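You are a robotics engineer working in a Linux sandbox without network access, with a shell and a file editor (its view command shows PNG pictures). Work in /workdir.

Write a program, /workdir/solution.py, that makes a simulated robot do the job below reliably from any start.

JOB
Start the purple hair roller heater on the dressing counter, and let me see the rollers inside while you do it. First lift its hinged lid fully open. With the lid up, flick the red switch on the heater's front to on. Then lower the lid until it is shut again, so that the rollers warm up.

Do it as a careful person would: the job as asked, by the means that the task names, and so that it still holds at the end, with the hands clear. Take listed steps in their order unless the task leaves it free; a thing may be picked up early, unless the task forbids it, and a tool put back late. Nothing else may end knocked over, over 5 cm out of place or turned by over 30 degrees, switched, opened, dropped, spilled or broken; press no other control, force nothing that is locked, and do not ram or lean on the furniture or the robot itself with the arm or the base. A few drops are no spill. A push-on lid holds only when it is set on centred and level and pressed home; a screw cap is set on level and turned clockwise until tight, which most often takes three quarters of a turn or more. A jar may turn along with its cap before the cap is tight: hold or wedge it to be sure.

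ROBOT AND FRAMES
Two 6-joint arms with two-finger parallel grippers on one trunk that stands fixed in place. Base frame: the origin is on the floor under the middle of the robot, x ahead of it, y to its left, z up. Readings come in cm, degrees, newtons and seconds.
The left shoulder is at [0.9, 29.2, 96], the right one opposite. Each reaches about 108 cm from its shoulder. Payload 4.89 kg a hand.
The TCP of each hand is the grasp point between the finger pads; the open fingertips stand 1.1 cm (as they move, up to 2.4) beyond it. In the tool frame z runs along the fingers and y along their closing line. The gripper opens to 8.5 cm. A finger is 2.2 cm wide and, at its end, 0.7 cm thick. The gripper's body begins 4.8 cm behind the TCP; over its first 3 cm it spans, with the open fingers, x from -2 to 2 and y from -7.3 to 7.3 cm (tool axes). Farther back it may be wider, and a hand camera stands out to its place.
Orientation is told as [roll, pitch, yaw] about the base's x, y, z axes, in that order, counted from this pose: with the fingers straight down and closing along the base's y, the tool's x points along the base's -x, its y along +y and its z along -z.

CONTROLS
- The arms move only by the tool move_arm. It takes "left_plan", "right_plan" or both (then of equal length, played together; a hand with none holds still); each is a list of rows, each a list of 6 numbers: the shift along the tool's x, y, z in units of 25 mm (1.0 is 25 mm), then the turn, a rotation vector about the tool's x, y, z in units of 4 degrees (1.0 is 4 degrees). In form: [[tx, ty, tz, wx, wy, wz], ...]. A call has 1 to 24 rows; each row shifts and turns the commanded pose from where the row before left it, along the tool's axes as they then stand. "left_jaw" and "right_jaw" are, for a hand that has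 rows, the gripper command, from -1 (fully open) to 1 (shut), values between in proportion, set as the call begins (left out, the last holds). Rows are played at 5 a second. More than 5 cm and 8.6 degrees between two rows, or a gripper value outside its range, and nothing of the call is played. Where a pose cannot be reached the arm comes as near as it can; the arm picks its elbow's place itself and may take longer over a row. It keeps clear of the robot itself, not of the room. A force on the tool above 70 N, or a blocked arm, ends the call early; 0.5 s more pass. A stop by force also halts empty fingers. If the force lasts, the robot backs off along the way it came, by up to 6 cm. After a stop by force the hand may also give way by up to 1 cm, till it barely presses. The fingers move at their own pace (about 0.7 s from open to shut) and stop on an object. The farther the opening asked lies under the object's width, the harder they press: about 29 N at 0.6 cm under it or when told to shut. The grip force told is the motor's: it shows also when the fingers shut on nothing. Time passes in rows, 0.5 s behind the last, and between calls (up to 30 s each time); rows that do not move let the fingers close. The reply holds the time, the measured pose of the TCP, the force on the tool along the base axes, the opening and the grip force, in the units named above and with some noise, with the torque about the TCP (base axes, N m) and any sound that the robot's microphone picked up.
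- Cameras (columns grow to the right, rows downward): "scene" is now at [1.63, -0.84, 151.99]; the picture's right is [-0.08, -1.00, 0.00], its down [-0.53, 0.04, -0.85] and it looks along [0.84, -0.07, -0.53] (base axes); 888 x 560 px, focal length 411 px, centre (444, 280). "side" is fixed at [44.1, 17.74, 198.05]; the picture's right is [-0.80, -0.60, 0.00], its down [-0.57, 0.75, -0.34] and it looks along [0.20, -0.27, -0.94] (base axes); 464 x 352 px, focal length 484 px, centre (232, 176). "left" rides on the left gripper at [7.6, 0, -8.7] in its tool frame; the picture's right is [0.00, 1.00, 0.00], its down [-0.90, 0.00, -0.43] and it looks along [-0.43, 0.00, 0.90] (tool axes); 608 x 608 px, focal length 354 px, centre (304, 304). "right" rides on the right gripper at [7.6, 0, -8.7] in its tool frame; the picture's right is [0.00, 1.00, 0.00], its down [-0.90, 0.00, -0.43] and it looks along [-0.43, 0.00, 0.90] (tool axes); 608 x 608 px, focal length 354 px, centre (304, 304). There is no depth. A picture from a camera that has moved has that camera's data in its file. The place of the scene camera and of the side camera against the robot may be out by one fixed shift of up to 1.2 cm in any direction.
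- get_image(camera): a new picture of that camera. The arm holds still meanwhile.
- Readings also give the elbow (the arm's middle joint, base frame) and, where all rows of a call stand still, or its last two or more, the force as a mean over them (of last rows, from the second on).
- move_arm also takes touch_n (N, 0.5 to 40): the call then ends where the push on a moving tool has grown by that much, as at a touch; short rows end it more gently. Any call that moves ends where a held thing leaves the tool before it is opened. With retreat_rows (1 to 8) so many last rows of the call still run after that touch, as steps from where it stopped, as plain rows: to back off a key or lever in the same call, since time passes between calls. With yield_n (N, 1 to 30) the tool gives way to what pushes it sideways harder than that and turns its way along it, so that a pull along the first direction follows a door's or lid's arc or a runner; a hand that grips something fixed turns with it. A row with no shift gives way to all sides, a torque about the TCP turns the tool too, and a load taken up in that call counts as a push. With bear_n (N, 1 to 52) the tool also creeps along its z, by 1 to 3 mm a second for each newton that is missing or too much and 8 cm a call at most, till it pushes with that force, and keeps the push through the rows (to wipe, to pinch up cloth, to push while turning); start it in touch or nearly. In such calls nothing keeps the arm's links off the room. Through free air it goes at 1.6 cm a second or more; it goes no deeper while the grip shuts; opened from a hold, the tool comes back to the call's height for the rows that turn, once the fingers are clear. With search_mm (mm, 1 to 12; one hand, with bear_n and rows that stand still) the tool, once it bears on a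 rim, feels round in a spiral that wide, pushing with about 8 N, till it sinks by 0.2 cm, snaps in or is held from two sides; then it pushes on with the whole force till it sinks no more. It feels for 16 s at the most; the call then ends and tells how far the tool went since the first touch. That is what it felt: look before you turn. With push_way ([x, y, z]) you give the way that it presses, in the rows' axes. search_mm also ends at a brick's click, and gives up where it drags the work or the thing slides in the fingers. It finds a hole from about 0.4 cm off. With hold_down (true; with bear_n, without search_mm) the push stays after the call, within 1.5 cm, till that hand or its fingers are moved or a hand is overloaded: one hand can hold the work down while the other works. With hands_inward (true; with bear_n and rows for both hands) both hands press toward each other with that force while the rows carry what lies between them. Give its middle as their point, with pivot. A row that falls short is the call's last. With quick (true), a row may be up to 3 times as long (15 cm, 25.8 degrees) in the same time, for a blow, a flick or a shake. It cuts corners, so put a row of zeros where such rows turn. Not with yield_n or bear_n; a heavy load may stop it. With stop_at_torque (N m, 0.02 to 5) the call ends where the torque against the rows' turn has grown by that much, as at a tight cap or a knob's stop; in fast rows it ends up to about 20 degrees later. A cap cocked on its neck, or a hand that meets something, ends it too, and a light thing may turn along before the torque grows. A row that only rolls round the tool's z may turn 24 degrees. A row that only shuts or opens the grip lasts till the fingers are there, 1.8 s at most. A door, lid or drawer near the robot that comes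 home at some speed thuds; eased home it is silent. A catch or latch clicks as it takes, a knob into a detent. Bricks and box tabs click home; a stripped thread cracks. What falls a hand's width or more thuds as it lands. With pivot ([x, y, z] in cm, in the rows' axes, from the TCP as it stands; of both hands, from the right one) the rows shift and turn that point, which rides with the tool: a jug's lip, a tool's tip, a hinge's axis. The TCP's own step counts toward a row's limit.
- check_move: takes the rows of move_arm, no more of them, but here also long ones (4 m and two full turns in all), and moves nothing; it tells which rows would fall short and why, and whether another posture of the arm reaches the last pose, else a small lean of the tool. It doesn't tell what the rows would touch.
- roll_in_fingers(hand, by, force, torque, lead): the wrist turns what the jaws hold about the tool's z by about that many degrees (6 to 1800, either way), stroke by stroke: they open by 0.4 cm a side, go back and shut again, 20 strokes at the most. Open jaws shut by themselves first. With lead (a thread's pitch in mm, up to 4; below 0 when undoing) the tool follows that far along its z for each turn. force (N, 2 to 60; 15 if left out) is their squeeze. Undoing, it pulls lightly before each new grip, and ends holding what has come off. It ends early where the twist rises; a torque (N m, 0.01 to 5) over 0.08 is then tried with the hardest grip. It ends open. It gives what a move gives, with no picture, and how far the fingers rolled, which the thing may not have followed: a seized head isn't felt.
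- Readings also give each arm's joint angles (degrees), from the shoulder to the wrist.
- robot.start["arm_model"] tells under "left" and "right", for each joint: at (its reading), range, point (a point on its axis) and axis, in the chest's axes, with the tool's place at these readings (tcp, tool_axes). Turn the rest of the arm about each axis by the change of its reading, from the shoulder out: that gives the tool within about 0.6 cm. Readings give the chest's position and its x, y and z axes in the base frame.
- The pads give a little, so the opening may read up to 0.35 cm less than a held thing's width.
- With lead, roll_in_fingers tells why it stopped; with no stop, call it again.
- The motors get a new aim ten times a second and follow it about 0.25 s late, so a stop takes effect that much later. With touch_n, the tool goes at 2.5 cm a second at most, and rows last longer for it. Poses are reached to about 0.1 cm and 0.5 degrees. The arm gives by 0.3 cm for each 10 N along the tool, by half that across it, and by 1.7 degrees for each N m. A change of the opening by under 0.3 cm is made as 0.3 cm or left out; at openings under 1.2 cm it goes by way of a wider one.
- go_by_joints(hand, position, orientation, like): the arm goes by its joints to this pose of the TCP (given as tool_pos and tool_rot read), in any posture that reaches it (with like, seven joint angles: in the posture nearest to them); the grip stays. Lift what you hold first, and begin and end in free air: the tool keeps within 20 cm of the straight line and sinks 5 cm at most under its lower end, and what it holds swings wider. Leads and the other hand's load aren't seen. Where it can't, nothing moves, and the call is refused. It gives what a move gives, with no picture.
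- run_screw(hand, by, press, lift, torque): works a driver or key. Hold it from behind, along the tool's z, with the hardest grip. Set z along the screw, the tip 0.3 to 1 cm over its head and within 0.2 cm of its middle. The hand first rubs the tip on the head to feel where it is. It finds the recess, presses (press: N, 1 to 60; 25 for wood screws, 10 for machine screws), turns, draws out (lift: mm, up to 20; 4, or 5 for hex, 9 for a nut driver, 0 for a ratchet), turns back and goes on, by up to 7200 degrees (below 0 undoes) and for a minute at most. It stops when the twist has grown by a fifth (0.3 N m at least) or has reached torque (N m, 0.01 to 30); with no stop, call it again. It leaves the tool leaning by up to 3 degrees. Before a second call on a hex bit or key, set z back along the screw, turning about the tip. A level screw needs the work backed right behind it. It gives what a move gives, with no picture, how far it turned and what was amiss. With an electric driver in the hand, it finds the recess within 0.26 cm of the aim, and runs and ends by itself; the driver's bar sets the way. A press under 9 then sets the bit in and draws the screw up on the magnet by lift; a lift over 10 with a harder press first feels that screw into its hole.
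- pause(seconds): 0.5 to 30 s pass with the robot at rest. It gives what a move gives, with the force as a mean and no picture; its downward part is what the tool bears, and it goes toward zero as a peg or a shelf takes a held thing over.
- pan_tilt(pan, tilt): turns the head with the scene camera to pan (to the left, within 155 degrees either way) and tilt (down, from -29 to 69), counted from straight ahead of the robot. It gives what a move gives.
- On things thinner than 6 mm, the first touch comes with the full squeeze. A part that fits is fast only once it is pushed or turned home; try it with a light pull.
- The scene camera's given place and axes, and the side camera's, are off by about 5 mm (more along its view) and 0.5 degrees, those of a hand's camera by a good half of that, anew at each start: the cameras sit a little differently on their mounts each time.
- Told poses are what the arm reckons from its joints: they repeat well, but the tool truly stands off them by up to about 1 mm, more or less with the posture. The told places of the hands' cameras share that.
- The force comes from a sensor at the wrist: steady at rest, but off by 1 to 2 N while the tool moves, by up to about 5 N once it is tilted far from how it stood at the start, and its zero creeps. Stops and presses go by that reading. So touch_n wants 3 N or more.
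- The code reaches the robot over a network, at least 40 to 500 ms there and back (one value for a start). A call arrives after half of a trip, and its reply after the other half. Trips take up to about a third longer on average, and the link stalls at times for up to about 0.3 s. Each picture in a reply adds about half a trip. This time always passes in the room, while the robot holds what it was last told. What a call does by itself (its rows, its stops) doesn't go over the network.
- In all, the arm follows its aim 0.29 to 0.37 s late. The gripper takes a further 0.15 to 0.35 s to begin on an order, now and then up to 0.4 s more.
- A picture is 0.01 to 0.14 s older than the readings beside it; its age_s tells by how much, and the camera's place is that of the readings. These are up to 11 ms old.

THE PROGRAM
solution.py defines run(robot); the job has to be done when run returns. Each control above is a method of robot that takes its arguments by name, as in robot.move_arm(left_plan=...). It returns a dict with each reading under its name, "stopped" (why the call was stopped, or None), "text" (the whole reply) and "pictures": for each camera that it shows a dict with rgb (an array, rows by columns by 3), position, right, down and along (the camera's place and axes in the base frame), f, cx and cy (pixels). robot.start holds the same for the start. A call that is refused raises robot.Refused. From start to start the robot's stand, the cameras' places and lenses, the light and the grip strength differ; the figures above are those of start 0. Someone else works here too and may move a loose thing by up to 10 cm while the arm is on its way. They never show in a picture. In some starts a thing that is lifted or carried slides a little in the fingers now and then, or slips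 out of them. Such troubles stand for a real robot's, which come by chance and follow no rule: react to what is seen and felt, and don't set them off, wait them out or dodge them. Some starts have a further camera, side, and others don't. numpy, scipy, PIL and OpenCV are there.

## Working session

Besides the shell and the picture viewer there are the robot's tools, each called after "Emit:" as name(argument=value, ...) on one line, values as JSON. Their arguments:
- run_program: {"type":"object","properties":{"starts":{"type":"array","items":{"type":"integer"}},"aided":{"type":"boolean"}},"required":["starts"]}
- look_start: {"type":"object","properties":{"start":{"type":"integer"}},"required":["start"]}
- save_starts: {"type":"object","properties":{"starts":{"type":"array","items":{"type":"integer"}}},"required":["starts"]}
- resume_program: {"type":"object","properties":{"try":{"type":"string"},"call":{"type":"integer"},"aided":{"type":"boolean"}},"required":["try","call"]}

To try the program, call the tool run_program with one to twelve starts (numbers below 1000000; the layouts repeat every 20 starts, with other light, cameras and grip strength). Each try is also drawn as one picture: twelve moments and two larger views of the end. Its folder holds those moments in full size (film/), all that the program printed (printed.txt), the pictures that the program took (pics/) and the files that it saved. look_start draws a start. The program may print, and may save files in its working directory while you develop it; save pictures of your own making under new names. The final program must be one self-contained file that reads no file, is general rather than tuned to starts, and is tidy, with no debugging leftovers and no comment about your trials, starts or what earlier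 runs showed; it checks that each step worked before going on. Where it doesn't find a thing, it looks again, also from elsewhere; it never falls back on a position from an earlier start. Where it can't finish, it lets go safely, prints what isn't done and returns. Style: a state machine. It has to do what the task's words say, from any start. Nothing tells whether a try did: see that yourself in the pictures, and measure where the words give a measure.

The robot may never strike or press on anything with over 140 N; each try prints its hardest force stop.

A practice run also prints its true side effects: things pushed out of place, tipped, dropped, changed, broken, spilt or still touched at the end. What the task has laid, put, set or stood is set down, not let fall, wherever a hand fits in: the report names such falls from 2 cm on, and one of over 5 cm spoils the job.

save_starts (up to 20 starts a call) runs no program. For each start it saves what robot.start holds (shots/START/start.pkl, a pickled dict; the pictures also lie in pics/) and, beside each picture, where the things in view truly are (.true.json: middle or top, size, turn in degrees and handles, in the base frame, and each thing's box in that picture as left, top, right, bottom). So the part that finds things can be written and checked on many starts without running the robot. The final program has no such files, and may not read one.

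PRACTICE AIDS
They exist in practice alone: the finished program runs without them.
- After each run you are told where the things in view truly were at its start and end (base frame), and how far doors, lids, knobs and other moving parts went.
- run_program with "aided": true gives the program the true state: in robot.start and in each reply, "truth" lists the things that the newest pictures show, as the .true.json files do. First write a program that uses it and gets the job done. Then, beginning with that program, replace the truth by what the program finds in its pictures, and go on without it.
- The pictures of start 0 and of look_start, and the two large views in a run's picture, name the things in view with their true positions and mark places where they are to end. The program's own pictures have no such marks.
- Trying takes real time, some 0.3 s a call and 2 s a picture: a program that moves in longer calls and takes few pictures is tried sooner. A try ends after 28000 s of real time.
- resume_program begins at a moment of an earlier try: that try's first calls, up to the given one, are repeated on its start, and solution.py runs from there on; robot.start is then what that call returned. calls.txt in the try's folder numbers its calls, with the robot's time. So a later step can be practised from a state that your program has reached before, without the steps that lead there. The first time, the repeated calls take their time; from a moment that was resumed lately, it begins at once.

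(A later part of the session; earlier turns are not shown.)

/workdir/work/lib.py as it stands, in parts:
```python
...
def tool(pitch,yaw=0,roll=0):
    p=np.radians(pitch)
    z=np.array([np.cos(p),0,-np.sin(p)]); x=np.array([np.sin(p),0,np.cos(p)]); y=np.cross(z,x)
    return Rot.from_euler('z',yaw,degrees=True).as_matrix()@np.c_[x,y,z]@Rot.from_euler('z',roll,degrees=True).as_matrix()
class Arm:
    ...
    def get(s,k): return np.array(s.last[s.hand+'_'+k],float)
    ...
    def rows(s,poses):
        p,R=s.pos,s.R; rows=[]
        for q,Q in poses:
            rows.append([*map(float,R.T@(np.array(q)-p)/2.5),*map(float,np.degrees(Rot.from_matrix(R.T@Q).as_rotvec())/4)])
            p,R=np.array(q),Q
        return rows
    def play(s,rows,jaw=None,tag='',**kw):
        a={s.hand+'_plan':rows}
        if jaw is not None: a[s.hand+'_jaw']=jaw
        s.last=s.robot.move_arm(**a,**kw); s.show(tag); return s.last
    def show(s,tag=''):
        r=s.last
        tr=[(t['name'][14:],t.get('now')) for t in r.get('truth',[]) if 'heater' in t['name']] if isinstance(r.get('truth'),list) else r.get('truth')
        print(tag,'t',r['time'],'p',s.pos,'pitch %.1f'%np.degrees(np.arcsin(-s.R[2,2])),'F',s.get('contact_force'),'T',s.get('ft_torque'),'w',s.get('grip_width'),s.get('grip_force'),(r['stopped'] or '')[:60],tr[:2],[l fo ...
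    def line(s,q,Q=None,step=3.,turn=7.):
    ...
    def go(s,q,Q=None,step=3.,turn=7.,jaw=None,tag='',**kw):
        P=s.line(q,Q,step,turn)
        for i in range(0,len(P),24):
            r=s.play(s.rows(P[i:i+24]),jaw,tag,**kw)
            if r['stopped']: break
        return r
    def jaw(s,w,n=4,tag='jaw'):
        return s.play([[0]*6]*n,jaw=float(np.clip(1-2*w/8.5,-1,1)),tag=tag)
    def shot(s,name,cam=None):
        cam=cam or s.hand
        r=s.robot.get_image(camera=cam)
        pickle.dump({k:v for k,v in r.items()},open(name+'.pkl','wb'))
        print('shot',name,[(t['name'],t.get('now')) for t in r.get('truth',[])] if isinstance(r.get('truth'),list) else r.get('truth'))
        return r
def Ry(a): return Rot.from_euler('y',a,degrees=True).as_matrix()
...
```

View /workdir/work/z.png

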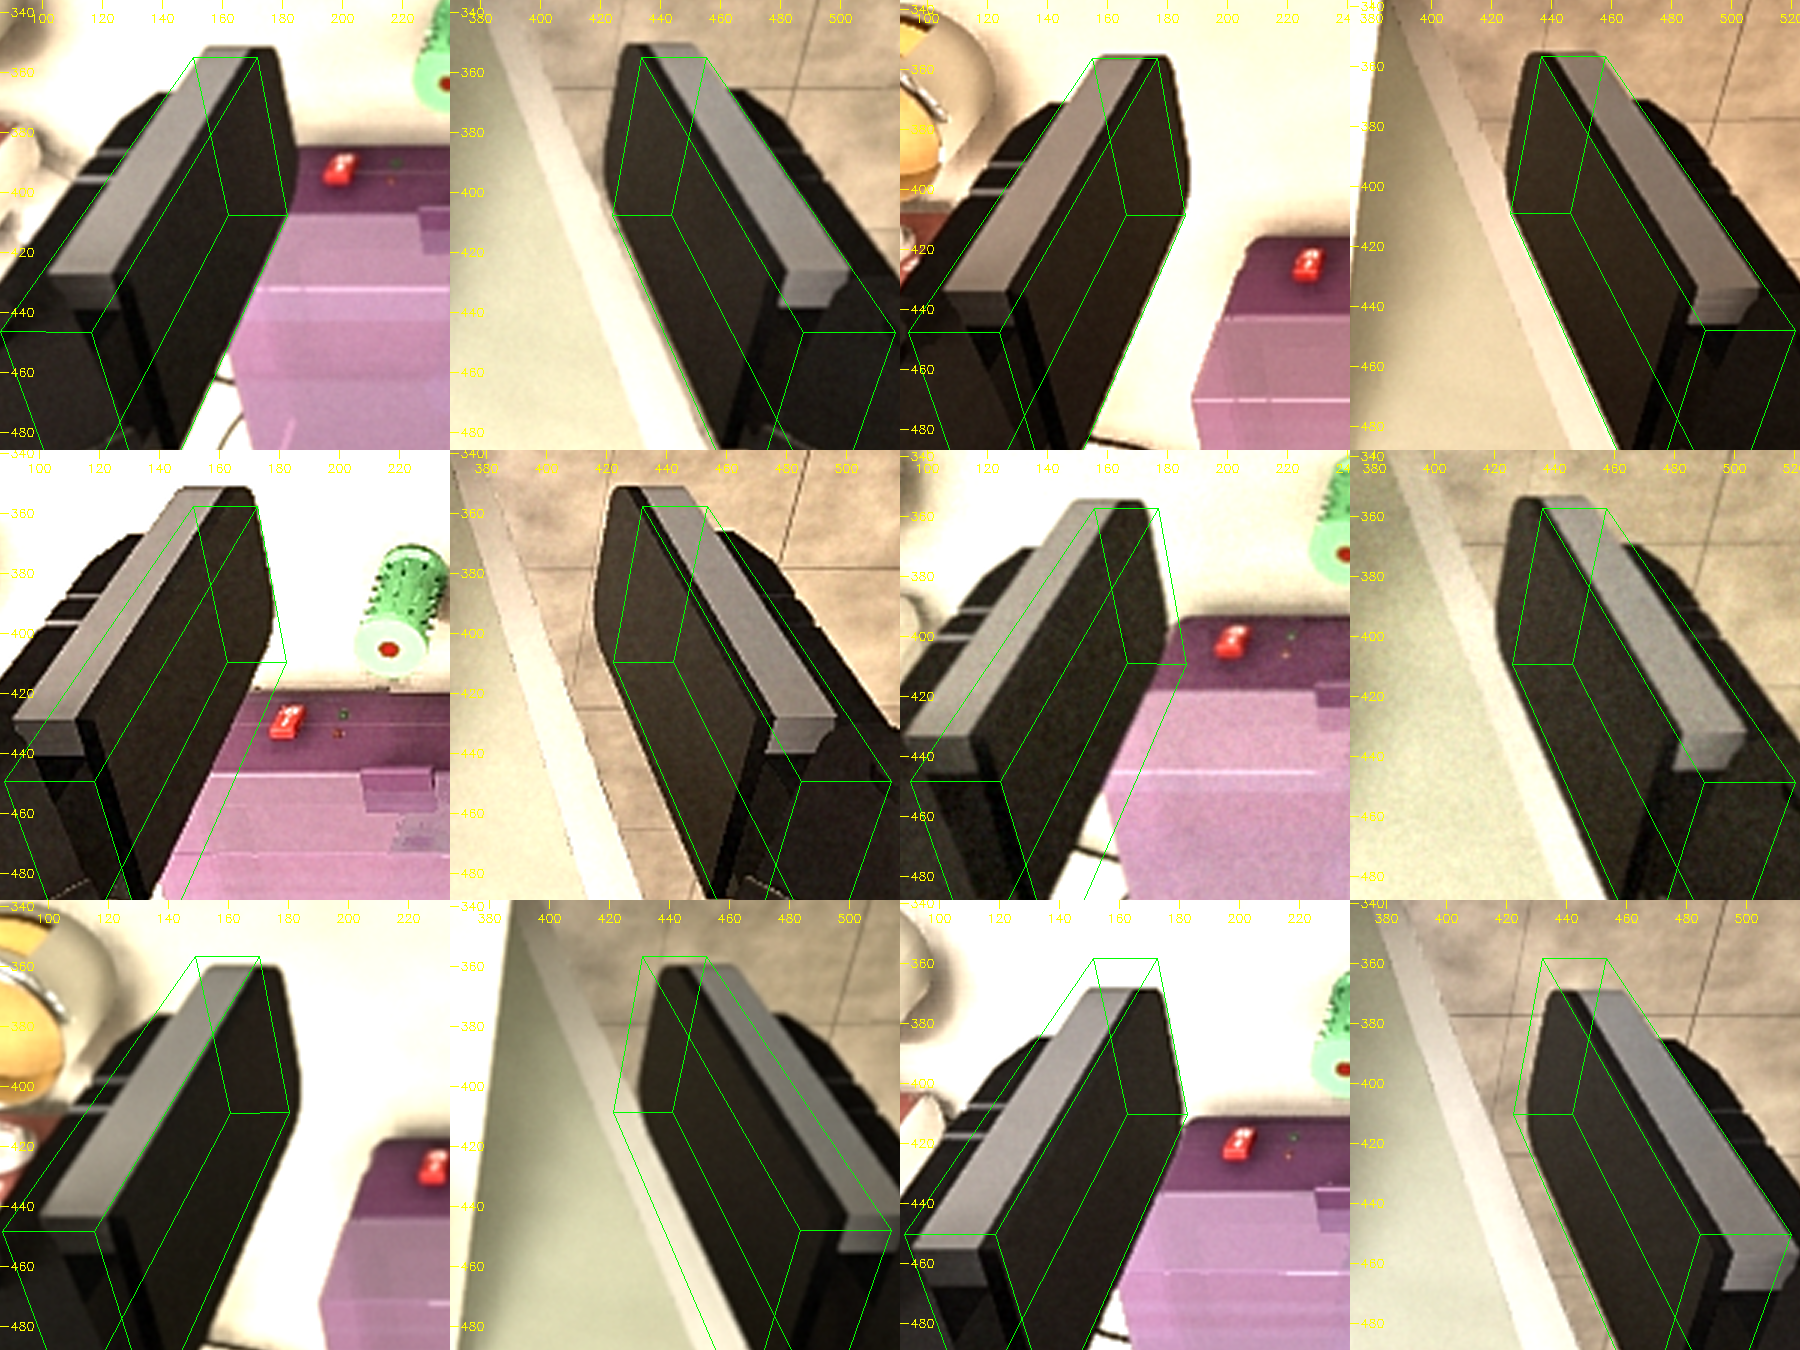

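```bash
cd /workdir; python3 - <<'E'
s=open('work/lib.py').read()
s=s.replace("""        pickle.dump({k:v for k,v in r.items()},open(name+'.pkl','wb'))
        print('shot',name,[(t['name'],t.get('now')) for t in r.get('truth',[])] if isinstance(r.get('truth'),list) else r.get('truth'))
""","""        pickle.dump({**r,'p':s.pos,'R':s.R,'w':s.get('grip_width')},open(name+'.pkl','wb'))
""")
s=s.replace("'T',s.get('ft_torque'),","").replace(",list(r.get('pictures',{})))",",[(t['centre'],t['yaw'],t['tilt']) for t in r.get('truth',[]) if t['name']=='roller heater'])")
open('work/lib.py','w').write(s)
E
cat > work/e5.py <<'E'
def Rz(a): return Rot.from_euler('z',a,degrees=True).as_matrix()
def run(robot):
    a=Arm(robot,'left')
    def state(r):
        T={t['name']:t for t in r['truth']}
        l=T['roller heater lid']; ax=l['axis']
        return np.array(l['pivot']),np.degrees(np.arctan2(-ax[0],ax[1])),l['now']
    piv,yaw,ang=state(robot.start)
    def W(p): return piv+Rz(yaw)@np.array(p,float)
    a.play([[0,0,0,0,0,22.5/4]]*8,tag='flip')
    def survey(n):
        a.go(W([-32.6,0,24.8]),tool(40,yaw),jaw=-1,tag='survey'); return state(a.shot(n))
    def front(n):
        a.go(W([-28.3,0,4.7]),tool(40,yaw),tag='front'); return state(a.shot(n))
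    c=np.array([-17.1-1.15,0,-4.3]); off=np.array([-.15,0,1.87])
    def pose(an,back=0,dy=0):
        R=tool(32+an*.13,yaw)
        return W(Ry(an)@c+[0,dy,0])-R@(off+[0,0,back]),R
    def swing(stops,name):
        a0=stops[0]
        a.go(*pose(a0,3),jaw=1-2*6.5/8.5,tag='pre'); a.shot(name+'pre')
        a.go(*pose(a0),step=.3,touch_n=4,tag='in')
        F0=a.get('contact_force')
        a.jaw(3.5,5)
        dy=0
        for a1 in stops[1:]:
            dy+=np.clip(0.015*((a.get('contact_force')-F0)@Rz(yaw)[:,1]),-.1,.1)
            n=int(np.ceil(abs(a1-a0)/(3 if abs(a1-a0)>5 else .7)))
            a.play(a.rows([pose(x,0,dy) for x in np.linspace(a0,a1,n+1)[1:]])+[[0]*6]*2,tag='arc%.0f'%a1)
            rad=Ry(a1)@c; rad/=np.linalg.norm(rad); tan=np.cross([0,1,0],rad); F=a.get('contact_force')-F0
            print('     radial %.1f tang %.1f lat %.1f dy %.2f'%(F@rad,F@tan,F[1],dy))
            a0=a1
        a.jaw(6.5,5)
        a.go(*pose(a0,3),step=1,tag='back'); a.shot(name+'post')
        a.go(*pose(a0,8),tag='back'); return state(a.shot(name+'post8'))
    piv,yaw,ang=survey('survey0')
    piv,yaw,ang=front('front0')
    piv,yaw,ang=swing([ang,20,40,60,80,90,96,98,100,101],'open')
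    piv,yaw,ang=survey('survey1')
    piv,yaw,ang=front('front1')
    R=tool(48,yaw)
    def at(x,z): return W([-17.1+x,-7.5,-8.8+z])-R@[1.1,0,2.4]
    a.go(at(-4,3),R,jaw=1,tag='pre'); a.shot('swpre')
    a.go(at(-2,.55),R,step=1,tag='pre2')
    r=a.go(at(-.3,.7),R,step=.1,touch_n=6,tag='press')
    a.play([[0]*6]*2,tag='still')
    a.go(at(-4,3),R,step=1,tag='back'); a.shot('swpost')
    a.jaw(8.5)
    piv,yaw,ang=front('front2')
    piv,yaw,ang=survey('survey2')
    a.go(*pose(ang,8),tag='near'); piv,yaw,ang=state(a.shot('near'))
    piv,yaw,ang=swing([ang,80,60,40,20,5,2,0,-1],'shut')
    a.jaw(8.5)
    piv,yaw,ang=front('front3')
    piv,yaw,ang=survey('survey3')
E
cat work/lib.py work/e5.py > solution.py
```

```text
(no output)
```

Emit:
run_program(starts=[1,2,3,4,5,6], aided=true)

```text
start 1: the program ran to its end; ended at 104 s after 63 calls; force stops 0; side effects: none; picture: runs/006_start1/film.png
truly, at the start (base frame, cm): roller heater lid middle [81.4, 10.0, 102.7], turned to -0.0 degrees (shut 0.0, open 100.0); roller heater switch middle [74.1, 2.5, 94.9], turned to -12.0 degrees (shut -12.0, open 12.0); wax tin bail middle [60.0, -20.5, 96.8], turned to 90.0 degrees (shut 90.0, open 0.0)
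truly, at the end (base frame, cm): roller heater lid middle [81.9, 10.0, 102.7], turned to -0.0 degrees (shut 0.0, open 100.0); roller heater switch middle [74.5, 2.5, 94.9], turned to -12.0 degrees (shut -12.0, open 12.0); green hot roller middle [66.0, 10.0, 94.4], turned 0.0 degrees; yellow hot roller middle [66.0, 17.0, 94.4], turned -30.0 degrees; roller heater middle [83.4, 9.9, 97.2], turned -91.0 degrees; wax tin bail middle [60.0, -20.5, 96.8], turned to 90.0 degrees (shut 90.0, open 0.0)
truly, parts that move: roller heater lid turns from 0 (shut) to 100 (open) degrees: -0 at the start, -0 to 100 on the way, -0 at the end; roller heater switch turns from -12 (shut) to 12 (open) degrees: -12 at the start, -12 to -11.9 on the way, -12 at the end; wax tin bail turns from 90 (shut) to 0 (open) degrees: 90 at the start, 90 to 90 on the way, 90 at the end; wax warmer dial turns from 0 (shut) to 140 (open) degrees: 0 at the start, 0 to 0 on the way, 0 at the end; curlers drawer slides from 0 (shut) to 350 (open) mm: 0 at the start, 0 to 0 on the way, 0 at the end
 99.8), ('switch', -11.9)] [] [([83.6, 10.0, 97.2], -90.0, 0)]
arc80 t 76.2 p [ 83.48  10.04 122.3 ] pitch 42.3 F [ 1.1  2.8 -2.2] w 4.0 19.5  [('lid', 79.4), ('switch', -12.0)] [] [([83.6, 10.0, 97.2], -90.0, 0)]
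     radial -1.5 tang 2.2 lat 3.0 dy 0.01
arc60 t 78.8 p [ 78.07  10.03 118.75] pitch 39.5 F [ 2.7  2.7 -2.3] w 4.0 20.4  [('lid', 59.6), ('switch', -12.0)] [] [([83.6, 10.0, 97.2], -90.0, 0)]
     radial -3.3 tang 2.6 lat 2.9 dy 0.05
arc40 t 81.5 p [ 74.14  10.01 113.51] pitch 37.5 F [ 3.7  1.2 -2.2] w 4.0 19.8  [('lid', 39.6), ('switch', -12.0)] [] [([83.6, 10.0, 97.3], -90.0, 0)]
     radial -4.9 tang 1.9 lat 1.4 dy 0.09
arc20 t 84.1 p [ 72.06  10.06 107.34] pitch 34.3 F [ 5.6 -1.6 -2.2] w 4.0 19.1  [('lid', 19.9), ('switch', -12.0)] [] [([83.4, 9.9, 97.3], -91.0, 0)]
     radial -7.1 tang 0.3 lat -1.4 dy 0.12
arc5 t 86.3 p [ 72.1   10.06 102.31] pitch 32.5 F [ 2.9 -2.1 -1.8] w 4.0 19.1  [('lid', 4.5), ('switch', -12.0)] [] [([83.4, 9.9, 97.2], -91.0, 0)]
     radial -4.3 tang -0.7 lat -1.9 dy 0.09
arc2 t 88.5 p [ 72.27  10.05 101.25] pitch 32.4 F [ 0.9 -1.8 -1.2] w 4.0 19.6  [('lid', 1.3), ('switch', -12.0)] [] [([83.4, 9.9, 97.2], -91.0, 0)]
     radial -2.5 tang 0.0 lat -1.6 dy 0.07
arc0 t 90.3 p [ 72.36  10.05 100.83] pitch 32.1 F [-0.5 -2.3  2.3] w 4.0 19.4  [('lid', -0.0), ('switch', -12.0)] [] [([83.4, 9.9, 97.2], -91.0, 0)]
     radial -1.9 tang 3.7 lat -2.1 dy 0.04
arc-1 t 91.9 p [ 72.35  10.05 100.8 ] pitch 31.2 F [-2.9  0.  12.6] w 4.0 19.6  [('lid', -0.0), ('switch', -12.0)] [] [([83.4, 9.9, 97.2], -91.0, 0)]
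     radial -2.2 tang 14.2 lat 0.2 dy 0.01
jaw t 94.7 p [ 72.34  10.05 100.79] pitch 31.1 F [-1.2  0.9 -2.5] w 6.55 0.1  [('lid', -0.0), ('switch', -12.0)] [] [([83.4, 9.9, 97.2], -91.0, 0)]
back t 96.2 p [ 70.23  10.1  101.05] pitch 32.8 F [-0.8  0.2 -3. ] w 6.55 0.1  [('lid', -0.0), ('switch', -12.0)] [] [([83.4, 9.9, 97.2], -91.0, 0)]
back t 97.6 p [ 65.72  10.02 104.55] pitch 32.0 F [-1.8  0.4 -2.7] w 6.55 0.1  [('lid', -0.0), ('switch', -12.0)] [] [([83.4, 9.9, 97.2], -91.0, 0)]
jaw t 99.9 p [ 65.73  10.01 104.58] pitch 31.8 F [-1.3  0.3 -3. ] w 8.53 0.1  [('lid', -0.0), ('switch', -12.0)] [] [([83.4, 9.9, 97.2], -91.0, 0)]
front t 101.1 p [ 63.71  10.13 108.47] pitch 40.3 F [-1.3  0.7 -2.6] w 8.53 0.1  [('lid', -0.0), ('switch', -12.0)] [] [([83.4, 9.9, 97.2], -91.0, 0)]
survey t 103.6 p [ 59.32  10.08 128.59] pitch 40.1 F [-1.   0.4 -2.4] w 8.53 0.1  [('lid', -0.0), ('switch', -12.0)] [] [([83.4, 9.9, 97.2], -91.0, 0)]

start 2: the program ran to its end; ended at 106 s after 63 calls; force stops 0; side effects: none; picture: runs/006_start2/film.png
truly, at the start (base frame, cm): roller heater lid middle [81.4, 5.0, 102.7], turned to -0.0 degrees (shut 0.0, open 100.0); roller heater switch middle [74.1, -2.5, 94.9], turned to -12.0 degrees (shut -12.0, open 12.0); wax tin bail middle [60.0, -25.5, 96.8], turned to 90.0 degrees (shut 90.0, open 0.0)
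truly, at the end (base frame, cm): roller heater lid middle [82.2, 5.0, 102.7], turned to -0.0 degrees (shut 0.0, open 100.0); roller heater switch middle [75.0, -2.6, 95.1], turned to 12.0 degrees (shut -12.0, open 12.0); green hot roller middle [66.0, 5.0, 94.4], turned 0.0 degrees; yellow hot roller middle [66.0, 12.0, 94.4], turned -30.0 degrees; roller heater middle [83.8, 5.0, 97.2], turned -89.0 degrees; wax tin bail middle [60.0, -25.5, 96.8], turned to 90.0 degrees (shut 90.0, open 0.0)
truly, parts that move: roller heater lid turns from 0 (shut) to 100 (open) degrees: -0 at the start, -0 to 100 on the way, -0 at the end; roller heater switch turns from -12 (shut) to 12 (open) degrees: -12 at the start, -12 to 12 on the way, 12 at the end; wax tin bail turns from 90 (shut) to 0 (open) degrees: 90 at the start, 90 to 90 on the way, 90 at the end; wax warmer dial turns from 0 (shut) to 140 (open) degrees: 0 at the start, 0 to 0 on the way, 0 at the end; curlers drawer slides from 0 (shut) to 350 (open) mm: 0 at the start, 0 to 0 on the way, 0 at the end
0 22.7  [('lid', 99.3), ('switch', 12.0)] [] [([83.8, 5.0, 97.3], -89.0, 0)]
arc80 t 78.4 p [ 83.71   4.95 122.36] pitch 42.5 F [-0.2 -1.7 -0.1] w 4.0 22.4  [('lid', 80.0), ('switch', 12.0)] [] [([83.8, 5.0, 97.2], -89.0, 0)]
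     radial -0.9 tang 0.8 lat -2.9 dy -0.05
arc60 t 81.0 p [ 78.25   4.9  118.82] pitch 39.7 F [-0.6 -3.3  1. ] w 4.0 22.3  [('lid', 60.2), ('switch', 12.0)] [] [([83.8, 5.0, 97.2], -89.0, 0)]
     radial -0.0 tang 0.9 lat -4.5 dy -0.09
arc40 t 83.7 p [ 74.25   4.85 113.52] pitch 37.5 F [-0.6  2.8  0.9] w 4.0 22.5  [('lid', 40.0), ('switch', 12.0)] [] [([83.8, 5.0, 97.2], -89.0, 0)]
     radial -0.4 tang 0.8 lat 1.6 dy -0.16
arc20 t 86.3 p [ 72.3    4.83 107.21] pitch 34.4 F [-2.4  6.4  0.8] w 4.0 21.9  [('lid', 20.0), ('switch', 12.0)] [] [([83.8, 5.0, 97.2], -89.0, 0)]
     radial 1.1 tang 0.3 lat 5.2 dy -0.14
arc5 t 88.5 p [ 72.37   4.82 102.14] pitch 32.5 F [-1.7  4.4  1. ] w 4.0 22.1  [('lid', 4.5), ('switch', 12.0)] [] [([83.8, 5.0, 97.2], -89.0, 0)]
     radial 0.3 tang 0.7 lat 3.2 dy -0.06
arc2 t 90.8 p [ 72.53   4.84 101.27] pitch 32.4 F [-1.7  1.5  0.9] w 4.0 22.8  [('lid', 1.8), ('switch', 12.0)] [] [([83.8, 5.0, 97.2], -89.0, 0)]
     radial 0.3 tang 0.6 lat 0.3 dy -0.01
arc0 t 92.6 p [ 72.62   4.83 100.65] pitch 31.8 F [-1.1 -2.1  1.4] w 4.0 22.1  [('lid', -0.0), ('switch', 12.0)] [] [([83.8, 5.0, 97.2], -89.0, 0)]
     radial -0.4 tang 0.9 lat -3.3 dy -0.01
arc-1 t 94.2 p [ 72.62   4.84 100.64] pitch 31.6 F [-4.  -1.1  7.5] w 4.0 22.7  [('lid', -0.0), ('switch', 12.0)] [] [([83.8, 5.0, 97.2], -89.0, 0)]
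     radial 0.9 tang 7.5 lat -2.3 dy -0.06
jaw t 96.9 p [ 72.62   4.83 100.64] pitch 31.6 F [-1.9  1.2  0.8] w 6.55 0.2  [('lid', -0.0), ('switch', 12.0)] [] [([83.8, 5.0, 97.2], -89.0, 0)]
back t 98.3 p [ 70.31   4.95 101.5 ] pitch 32.1 F [-1.5  1.7 -0.1] w 6.55 0.0  [('lid', -0.0), ('switch', 12.0)] [] [([83.8, 5.0, 97.2], -89.0, 0)]
back t 99.8 p [ 65.96   4.82 104.54] pitch 32.0 F [-1.1  1.6  0.4] w 6.55 0.0  [('lid', -0.0), ('switch', 12.0)] [] [([83.8, 5.0, 97.2], -89.0, 0)]
jaw t 102.3 p [ 65.96   4.81 104.57] pitch 32.0 F [-1.3  1.5  0.4] w 8.51 0.2  [('lid', -0.0), ('switch', 12.0)] [] [([83.8, 5.0, 97.2], -89.0, 0)]
front t 103.6 p [ 64.06   4.86 108.47] pitch 40.1 F [-1.1  0.9 -0.4] w 8.51 0.1  [('lid', -0.0), ('switch', 12.0)] [] [([83.8, 5.0, 97.2], -89.0, 0)]
survey t 106.1 p [ 59.72   4.73 128.64] pitch 40.2 F [-1.1  1.2 -0.3] w 8.51 0.0  [('lid', -0.0), ('switch', 12.0)] [] [([83.8, 5.0, 97.2], -89.0, 0)]

start 3: the program ran to its end; ended at 99 s after 63 calls; force stops 0; side effects: none; picture: runs/006_start3/film.png
truly, at the start (base frame, cm): roller heater lid middle [76.4, 5.0, 102.7], turned to -0.0 degrees (shut 0.0, open 100.0); roller heater switch middle [69.1, -2.5, 94.9], turned to -12.0 degrees (shut -12.0, open 12.0); wax tin bail middle [55.0, -25.5, 96.8], turned to 90.0 degrees (shut 90.0, open 0.0)
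truly, at the end (base frame, cm): roller heater lid middle [77.3, 5.0, 102.7], turned to -0.0 degrees (shut 0.0, open 100.0); roller heater switch middle [70.0, -2.5, 94.9], turned to -12.0 degrees (shut -12.0, open 12.0); green hot roller middle [61.0, 5.0, 94.4], turned 0.0 degrees; yellow hot roller middle [61.0, 12.0, 94.4], turned -30.0 degrees; roller heater middle [78.8, 5.0, 97.2], turned -90.0 degrees; wax tin bail middle [55.0, -25.5, 96.8], turned to 90.0 degrees (shut 90.0, open 0.0)
truly, parts that move: roller heater lid turns from 0 (shut) to 100 (open) degrees: -0 at the start, -0 to 100 on the way, -0 at the end; roller heater switch turns from -12 (shut) to 12 (open) degrees: -12 at the start, -12 to -11.8 on the way, -12 at the end; wax tin bail turns from 90 (shut) to 0 (open) degrees: 90 at the start, 90 to 90 on the way, 90 at the end; wax warmer dial turns from 0 (shut) to 140 (open) degrees: 0 at the start, 0 to 0 on the way, 0 at the end; curlers drawer slides from 0 (shut) to 350 (open) mm: 0 at the start, 0 to 0 on the way, 0 at the end
4  [('lid', 99.7), ('switch', -11.9)] [] [([78.8, 5.0, 97.3], -90.0, 0)]
arc80 t 71.9 p [ 78.76   4.98 122.43] pitch 42.4 F [ 0.  -3.6  0.8] w 4.0 22.5  [('lid', 80.4), ('switch', -11.9)] [] [([78.8, 5.0, 97.2], -90.0, 0)]
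     radial 0.0 tang 0.7 lat -2.8 dy -0.04
arc60 t 74.4 p [ 73.18   4.97 118.8 ] pitch 39.6 F [-0.8 -1.3  2.2] w 4.0 22.2  [('lid', 60.2), ('switch', -12.0)] [] [([78.8, 5.0, 97.2], -90.0, 0)]
     radial 1.4 tang 1.0 lat -0.5 dy -0.09
arc40 t 77.0 p [ 69.21   4.96 113.46] pitch 37.4 F [-1.3 -0.3  1.8] w 4.0 22.3  [('lid', 39.9), ('switch', -12.0)] [] [([78.8, 5.0, 97.2], -90.0, 0)]
     radial 1.2 tang 0.8 lat 0.5 dy -0.09
arc20 t 79.6 p [ 67.29   4.98 107.16] pitch 34.5 F [-3.7  3.1  1.9] w 4.0 21.9  [('lid', 19.8), ('switch', -12.0)] [] [([78.8, 5.0, 97.2], -90.0, 0)]
     radial 3.2 tang 1.0 lat 3.9 dy -0.09
arc5 t 81.8 p [ 67.38   4.97 102.2 ] pitch 32.9 F [-4.   1.3  1. ] w 4.0 22.8  [('lid', 4.8), ('switch', -12.0)] [] [([78.8, 5.0, 97.2], -90.0, 0)]
     radial 3.3 tang 1.0 lat 2.1 dy -0.03
arc2 t 84.0 p [ 67.53   4.99 101.32] pitch 32.2 F [-2.5  0.6  0.7] w 4.0 22.5  [('lid', 2.0), ('switch', -12.0)] [] [([78.8, 5.0, 97.2], -90.0, 0)]
     radial 1.8 tang 0.6 lat 1.4 dy 0.00
arc0 t 85.7 p [ 67.67   4.98 100.65] pitch 31.9 F [-2.5  0.2  3.4] w 4.0 22.3  [('lid', -0.0), ('switch', -12.0)] [] [([78.8, 5.0, 97.2], -90.0, 0)]
     radial 1.2 tang 3.3 lat 1.0 dy 0.02
arc-1 t 87.3 p [ 67.66   4.99 100.63] pitch 31.5 F [-0.2 -2.5  9.8] w 4.0 22.1  [('lid', -0.0), ('switch', -12.0)] [] [([78.8, 5.0, 97.2], -90.0, 0)]
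     radial -2.7 tang 8.9 lat -1.7 dy 0.04
jaw t 90.3 p [ 67.67   4.98 100.63] pitch 31.5 F [-1.2 -0.8  1. ] w 6.55 0.0  [('lid', -0.0), ('switch', -12.0)] [] [([78.8, 5.0, 97.2], -90.0, 0)]
back t 91.6 p [ 65.2    5.07 101.51] pitch 32.0 F [-0.8 -1.1  0.8] w 6.55 0.1  [('lid', -0.0), ('switch', -12.0)] [] [([78.8, 5.0, 97.2], -90.0, 0)]
back t 93.0 p [ 60.97   4.93 104.52] pitch 32.0 F [-0.3 -0.9  0.4] w 6.55 0.1  [('lid', -0.0), ('switch', -12.0)] [] [([78.8, 5.0, 97.2], -90.0, 0)]
jaw t 95.1 p [ 60.96   4.91 104.54] pitch 32.0 F [-0.1 -0.8  0.5] w 8.53 0.0  [('lid', -0.0), ('switch', -12.0)] [] [([78.8, 5.0, 97.2], -90.0, 0)]
front t 96.3 p [ 59.14   5.04 108.42] pitch 39.9 F [-0.2 -1.   0. ] w 8.53 0.1  [('lid', -0.0), ('switch', -12.0)] [] [([78.8, 5.0, 97.2], -90.0, 0)]
survey t 98.7 p [ 54.82   4.96 128.73] pitch 40.3 F [-0.6 -0.8  0.2] w 8.53 0.1  [('lid', -0.0), ('switch', -12.0)] [] [([78.8, 5.0, 97.2], -90.0, 0)]

start 4: the program ran to its end; ended at 104 s after 63 calls; force stops 0; side effects: none; picture: runs/006_start4/film.png
truly, at the start (base frame, cm): roller heater lid middle [81.4, 10.0, 102.7], turned to -0.0 degrees (shut 0.0, open 100.0); roller heater switch middle [74.1, 2.5, 94.9], turned to -12.0 degrees (shut -12.0, open 12.0); wax tin bail middle [60.0, -20.5, 96.8], turned to 90.0 degrees (shut 90.0, open 0.0)
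truly, at the end (base frame, cm): roller heater lid middle [81.6, 10.1, 102.7], turned to -0.0 degrees (shut 0.0, open 100.0); roller heater switch middle [74.2, 2.8, 94.9], turned to -12.0 degrees (shut -12.0, open 12.0); green hot roller middle [66.0, 10.0, 94.4], turned 0.0 degrees; yellow hot roller middle [66.0, 17.0, 94.4], turned -30.0 degrees; roller heater middle [83.2, 10.1, 97.2], turned -91.0 degrees; wax tin bail middle [60.0, -20.5, 96.8], turned to 90.0 degrees (shut 90.0, open 0.0)
truly, parts that move: roller heater lid turns from 0 (shut) to 100 (open) degrees: -0 at the start, -0 to 100 on the way, -0 at the end; roller heater switch turns from -12 (shut) to 12 (open) degrees: -12 at the start, -12 to -11.6 on the way, -12 at the end; wax tin bail turns from 90 (shut) to 0 (open) degrees: 90 at the start, 90 to 90 on the way, 90 at the end; wax warmer dial turns from 0 (shut) to 140 (open) degrees: 0 at the start, 0 to 0 on the way, 0 at the end; curlers drawer slides from 0 (shut) to 350 (open) mm: 0 at the start, 0 to 0 on the way, 0 at the end
', -11.9)] [] [([83.2, 10.1, 97.2], -91.0, 0)]
arc80 t 76.3 p [ 83.09  10.1  122.45] pitch 42.1 F [-1.7  1.6  1.8] w 4.0 17.9  [('lid', 79.8), ('switch', -12.0)] [] [([83.2, 10.1, 97.2], -91.0, 0)]
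     radial 3.1 tang 0.4 lat -0.4 dy -0.01
arc60 t 78.9 p [ 77.56  10.2  118.71] pitch 40.3 F [-1.  -2.3 -0.3] w 4.0 17.6  [('lid', 59.4), ('switch', -12.0)] [] [([83.2, 10.1, 97.2], -91.0, 0)]
     radial 0.7 tang 0.5 lat -4.3 dy -0.01
arc40 t 81.5 p [ 73.66  10.29 113.42] pitch 36.9 F [-2.5 -1.9 -0.4] w 4.0 17.5  [('lid', 39.4), ('switch', -12.0)] [] [([83.2, 10.1, 97.2], -91.0, 0)]
     radial 1.8 tang -0.0 lat -3.9 dy -0.08
arc20 t 84.1 p [ 71.8   10.31 107.14] pitch 34.9 F [-0.3 -1.2 -2. ] w 4.0 17.6  [('lid', 19.4), ('switch', -12.0)] [] [([83.2, 10.1, 97.2], -91.0, 0)]
     radial -0.7 tang -0.7 lat -3.2 dy -0.14
arc5 t 86.3 p [ 71.84  10.32 102.3 ] pitch 32.3 F [-1.1  2.4 -2. ] w 4.0 18.1  [('lid', 4.7), ('switch', -12.0)] [] [([83.2, 10.1, 97.2], -91.0, 0)]
     radial 0.3 tang -0.8 lat 0.4 dy -0.18
arc2 t 88.5 p [ 71.99  10.3  101.4 ] pitch 32.1 F [ 2.8  1.6 -0.7] w 4.0 17.9  [('lid', 1.8), ('switch', -12.0)] [] [([83.2, 10.1, 97.2], -91.0, 0)]
     radial -3.7 tang -0.2 lat -0.4 dy -0.18
arc0 t 90.3 p [ 72.12  10.33 100.81] pitch 31.8 F [5.3 4.3 3.7] w 4.0 18.1  [('lid', -0.0), ('switch', -12.0)] [] [([83.2, 10.1, 97.2], -91.0, 0)]
     radial -7.2 tang 3.3 lat 2.3 dy -0.18
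arc-1 t 91.9 p [ 72.1   10.33 100.78] pitch 31.2 F [ 3.5  6.9 11.8] w 4.0 17.6  [('lid', -0.0), ('switch', -12.0)] [] [([83.2, 10.1, 97.3], -91.0, 0)]
     radial -7.5 tang 11.5 lat 4.9 dy -0.15
jaw t 94.5 p [ 72.1   10.33 100.78] pitch 31.2 F [-1.   2.5 -2. ] w 6.55 0.1  [('lid', -0.0), ('switch', -12.0)] [] [([83.2, 10.1, 97.2], -91.0, 0)]
back t 96.0 p [ 69.38  10.2  101.12] pitch 32.7 F [-0.9  2.1 -2.2] w 6.55 0.0  [('lid', -0.0), ('switch', -12.0)] [] [([83.2, 10.1, 97.2], -91.0, 0)]
back t 97.4 p [ 65.33  10.59 104.51] pitch 32.3 F [-0.8  2.7 -2.6] w 6.55 0.0  [('lid', -0.0), ('switch', -12.0)] [] [([83.2, 10.1, 97.2], -91.0, 0)]
jaw t 99.6 p [ 65.33  10.61 104.53] pitch 32.3 F [-1.   2.5 -2.4] w 8.51 0.1  [('lid', -0.0), ('switch', -12.0)] [] [([83.2, 10.1, 97.2], -91.0, 0)]
front t 100.8 p [ 63.54  10.52 108.52] pitch 39.9 F [-0.7  2.7 -2.1] w 8.51 0.2  [('lid', -0.0), ('switch', -12.0)] [] [([83.2, 10.1, 97.2], -91.0, 0)]
survey t 103.3 p [ 59.13  10.64 128.57] pitch 40.0 F [-0.8  2.2 -2.2] w 8.51 0.1  [('lid', -0.0), ('switch', -12.0)] [] [([83.2, 10.1, 97.2], -91.0, 0)]

start 5: the program ran to its end; ended at 106 s after 63 calls; force stops 0; side effects: none; picture: runs/006_start5/film.png
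truly, at the start (base frame, cm): roller heater lid middle [81.4, 5.0, 102.7], turned to -0.0 degrees (shut 0.0, open 100.0); roller heater switch middle [74.1, -2.5, 94.9], turned to -12.0 degrees (shut -12.0, open 12.0)
truly, at the end (base frame, cm): roller heater lid middle [81.9, 5.0, 102.7], turned to -0.0 degrees (shut 0.0, open 100.0); roller heater switch middle [74.6, -2.5, 94.9], turned to -12.0 degrees (shut -12.0, open 12.0); green hot roller middle [66.0, 5.0, 94.4], turned 0.0 degrees; yellow hot roller middle [66.0, 12.0, 94.4], turned -30.0 degrees; roller heater middle [83.5, 5.0, 97.2], turned -90.0 degrees; wax tin bail middle [60.0, -25.5, 96.8], turned to 90.0 degrees (shut 90.0, open 0.0)
truly, parts that move: roller heater lid turns from 0 (shut) to 100 (open) degrees: -0 at the start, -0 to 100 on the way, -0 at the end; roller heater switch turns from -12 (shut) to 12 (open) degrees: -12 at the start, -12 to -11.6 on the way, -12 at the end; wax tin bail turns from 90 (shut) to 0 (open) degrees: 90 at the start, 90 to 90 on the way, 90 at the end; wax warmer dial turns from 0 (shut) to 140 (open) degrees: 0 at the start, 0 to 0 on the way, 0 at the end; curlers drawer slides from 0 (shut) to 350 (open) mm: 0 at the start, 0 to 0 on the way, 0 at the end
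'switch', -12.0)] [] [([83.5, 5.0, 97.2], -90.0, 0)]
arc80 t 78.1 p [ 83.26   4.97 122.42] pitch 42.1 F [-0.8 -2.7  3.5] w 4.0 32.6  [('lid', 79.4), ('switch', -12.0)] [] [([83.5, 5.0, 97.2], -90.0, 0)]
     radial 3.3 tang 1.3 lat -3.0 dy -0.01
arc60 t 80.7 p [ 77.9    4.96 118.82] pitch 40.0 F [-3.4  0.2  3.4] w 4.0 33.2  [('lid', 59.7), ('switch', -12.0)] [] [([83.5, 5.0, 97.2], -90.0, 0)]
     radial 4.3 tang 0.4 lat -0.1 dy -0.05
arc40 t 83.4 p [ 73.96   4.95 113.5 ] pitch 37.3 F [-2.3 -0.1  2.1] w 4.0 32.4  [('lid', 39.5), ('switch', -12.0)] [] [([83.5, 5.0, 97.2], -90.0, 0)]
     radial 2.4 tang 1.2 lat -0.4 dy -0.05
arc20 t 86.0 p [ 72.06   4.93 107.12] pitch 34.8 F [-1.1 -2.6  0.6] w 4.0 33.1  [('lid', 19.2), ('switch', -12.0)] [] [([83.5, 5.0, 97.2], -90.0, 0)]
     radial 0.5 tang 0.5 lat -2.9 dy -0.06
arc5 t 88.2 p [ 72.15   4.96 102.23] pitch 32.6 F [0.7 1.5 0.9] w 4.0 33.4  [('lid', 4.4), ('switch', -12.0)] [] [([83.5, 5.0, 97.2], -90.0, 0)]
     radial -1.5 tang 0.7 lat 1.2 dy -0.10
arc2 t 90.4 p [ 72.29   4.95 101.27] pitch 31.8 F [ 4.7 -0.3  1.9] w 4.0 32.6  [('lid', 1.5), ('switch', -12.0)] [] [([83.5, 5.0, 97.2], -90.0, 0)]
     radial -5.7 tang 0.8 lat -0.6 dy -0.08
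arc0 t 92.2 p [ 72.39   4.95 100.79] pitch 31.9 F [7.1 0.3 5.7] w 4.0 33.2  [('lid', -0.0), ('switch', -12.0)] ['heard: thud'] [([83.5, 5.0, 97.2], -90.0, 0)]
     radial -8.9 tang 3.8 lat 0.0 dy -0.09
arc-1 t 93.8 p [ 72.37   4.95 100.77] pitch 31.4 F [ 3.9  2.7 14.4] w 4.0 32.6  [('lid', -0.0), ('switch', -12.0)] [] [([83.5, 5.0, 97.3], -90.0, 0)]
     radial -8.0 tang 12.8 lat 2.4 dy -0.09
jaw t 97.1 p [ 72.37   4.94 100.77] pitch 31.4 F [-0.6  0.9  0.7] w 6.56 0.0  [('lid', -0.0), ('switch', -12.0)] [] [([83.5, 5.0, 97.2], -90.0, 0)]
back t 98.5 p [ 69.76   4.94 101.27] pitch 32.6 F [-0.5  0.4  0.1] w 6.56 0.0  [('lid', -0.0), ('switch', -12.0)] [] [([83.5, 5.0, 97.2], -90.0, 0)]
back t 100.0 p [ 65.65   4.97 104.49] pitch 32.2 F [-0.1  0.9  0.4] w 6.56 0.0  [('lid', -0.0), ('switch', -12.0)] [] [([83.5, 5.0, 97.2], -90.0, 0)]
jaw t 102.3 p [ 65.65   4.96 104.51] pitch 32.2 F [-0.1  0.5  0.5] w 8.52 0.2  [('lid', -0.0), ('switch', -12.0)] [] [([83.5, 5.0, 97.2], -90.0, 0)]
front t 103.5 p [ 63.78   5.03 108.53] pitch 39.9 F [-0.7  0.7 -0.1] w 8.52 0.0  [('lid', -0.0), ('switch', -12.0)] [] [([83.5, 5.0, 97.2], -90.0, 0)]
survey t 106.0 p [ 59.54   5.07 128.58] pitch 39.9 F [-0.3  0.5  0.1] w 8.52 0.1  [('lid', -0.0), ('switch', -12.0)] [] [([83.5, 5.0, 97.2], -90.0, 0)]

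start 6: the program ran to its end; ended at 115 s after 63 calls; force stops 0; side effects: none; picture: runs/006_start6/film.png
truly, at the start (base frame, cm): roller heater lid middle [76.4, 5.0, 102.7], turned to -0.0 degrees (shut 0.0, open 100.0); roller heater switch middle [69.1, -2.5, 94.9], turned to -12.0 degrees (shut -12.0, open 12.0)
truly, at the end (base frame, cm): roller heater lid middle [77.1, 5.1, 102.7], turned to -0.0 degrees (shut 0.0, open 100.0); roller heater switch middle [69.8, -2.5, 94.9], turned to -12.0 degrees (shut -12.0, open 12.0); green hot roller middle [61.0, 5.0, 94.4], turned 0.0 degrees; yellow hot roller middle [61.0, 12.0, 94.4], turned -30.0 degrees; roller heater middle [78.7, 5.1, 97.2], turned -90.0 degrees; wax tin bail middle [55.0, -25.5, 96.8], turned to 90.0 degrees (shut 90.0, open 0.0)
truly, parts that move: roller heater lid turns from 0 (shut) to 100 (open) degrees: -0 at the start, -0 to 100 on the way, -0 at the end; roller heater switch turns from -12 (shut) to 12 (open) degrees: -12 at the start, -12 to -12 on the way, -12 at the end; wax tin bail turns from 90 (shut) to 0 (open) degrees: 90 at the start, 90 to 90 on the way, 90 at the end; wax warmer dial turns from 0 (shut) to 140 (open) degrees: 0 at the start, 0 to 0 on the way, 0 at the end; curlers drawer slides from 0 (shut) to 350 (open) mm: 0 at the start, 0 to 0 on the way, 0 at the end
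9.4), ('switch', -12.0)] [] [([78.7, 5.0, 97.2], -90.0, 0)]
arc80 t 84.8 p [ 78.63   5.02 122.39] pitch 42.2 F [-1.3  0.1 -1.1] w 4.0 20.8  [('lid', 79.7), ('switch', -12.0)] [] [([78.7, 5.0, 97.2], -90.0, 0)]
     radial 0.4 tang 0.2 lat 0.5 dy 0.03
arc60 t 87.6 p [ 73.14   5.03 118.74] pitch 39.8 F [-1.  -1.4 -1.4] w 4.0 20.2  [('lid', 59.5), ('switch', -12.0)] [] [([78.7, 5.0, 97.2], -90.0, 0)]
     radial -0.1 tang 0.3 lat -1.0 dy 0.04
arc40 t 90.3 p [ 69.23   5.05 113.47] pitch 37.4 F [ 2.6 -0.9 -2.2] w 4.0 20.2  [('lid', 39.4), ('switch', -12.0)] [] [([78.7, 5.0, 97.2], -90.0, 0)]
     radial -3.8 tang 1.1 lat -0.5 dy 0.03
arc20 t 93.1 p [ 67.23   5.03 107.17] pitch 34.3 F [ 4.8  0.1 -1.8] w 4.0 20.7  [('lid', 19.4), ('switch', -12.0)] [] [([78.7, 5.1, 97.2], -90.0, 0)]
     radial -6.1 tang 0.4 lat 0.5 dy 0.02
arc5 t 95.4 p [ 67.27   5.02 102.4 ] pitch 32.5 F [ 2.4  0.7 -1.4] w 4.0 20.8  [('lid', 4.9), ('switch', -12.0)] [] [([78.7, 5.1, 97.2], -90.0, 0)]
     radial -3.7 tang -0.4 lat 1.1 dy 0.03
arc2 t 97.8 p [ 67.44   5.02 101.22] pitch 32.4 F [ 4.6 -1.4 -0.6] w 4.0 21.3  [('lid', 1.3), ('switch', -12.0)] [] [([78.7, 5.1, 97.2], -90.0, 0)]
     radial -6.0 tang -0.3 lat -1.0 dy 0.04
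arc0 t 99.8 p [ 67.51   5.05 100.8 ] pitch 31.9 F [ 4.  -1.   1.5] w 4.0 21.0  [('lid', -0.0), ('switch', -12.0)] [] [([78.7, 5.1, 97.2], -90.0, 0)]
     radial -5.8 tang 1.7 lat -0.6 dy 0.03
arc-1 t 101.5 p [ 67.49   5.05 100.77] pitch 31.3 F [ 3.1 -0.6 12.9] w 4.0 21.3  [('lid', -0.0), ('switch', -12.0)] [] [([78.7, 5.1, 97.3], -90.0, 0)]
     radial -7.8 tang 12.9 lat -0.2 dy 0.02
jaw t 104.3 p [ 67.49   5.05 100.77] pitch 31.3 F [-1.5 -0.7 -2.6] w 6.55 0.1  [('lid', -0.0), ('switch', -12.0)] [] [([78.7, 5.1, 97.2], -90.0, 0)]
back t 105.9 p [ 65.01   4.95 101.16] pitch 32.7 F [-1.  -0.6 -2.3] w 6.55 0.1  [('lid', -0.0), ('switch', -12.0)] [] [([78.7, 5.1, 97.2], -90.0, 0)]
back t 107.8 p [ 60.91   4.96 104.52] pitch 32.0 F [-1.4 -1.  -2.6] w 6.55 0.0  [('lid', -0.0), ('switch', -12.0)] [] [([78.7, 5.1, 97.2], -90.0, 0)]
jaw t 110.5 p [ 60.8    4.99 104.52] pitch 32.0 F [-1.4 -0.8 -2.7] w 8.51 0.0  [('lid', -0.0), ('switch', -12.0)] [] [([78.7, 5.1, 97.2], -90.0, 0)]
front t 111.8 p [ 58.97   5.06 108.47] pitch 39.9 F [-0.6 -0.7 -2.1] w 8.51 0.1  [('lid', -0.0), ('switch', -12.0)] [] [([78.7, 5.1, 97.2], -90.0, 0)]
survey t 114.7 p [ 54.78   5.09 128.65] pitch 39.9 F [-1.1 -0.7 -2.1] w 8.51 0.1  [('lid', -0.0), ('switch', -12.0)] [] [([78.7, 5.1, 97.2], -90.0, 0)]
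```

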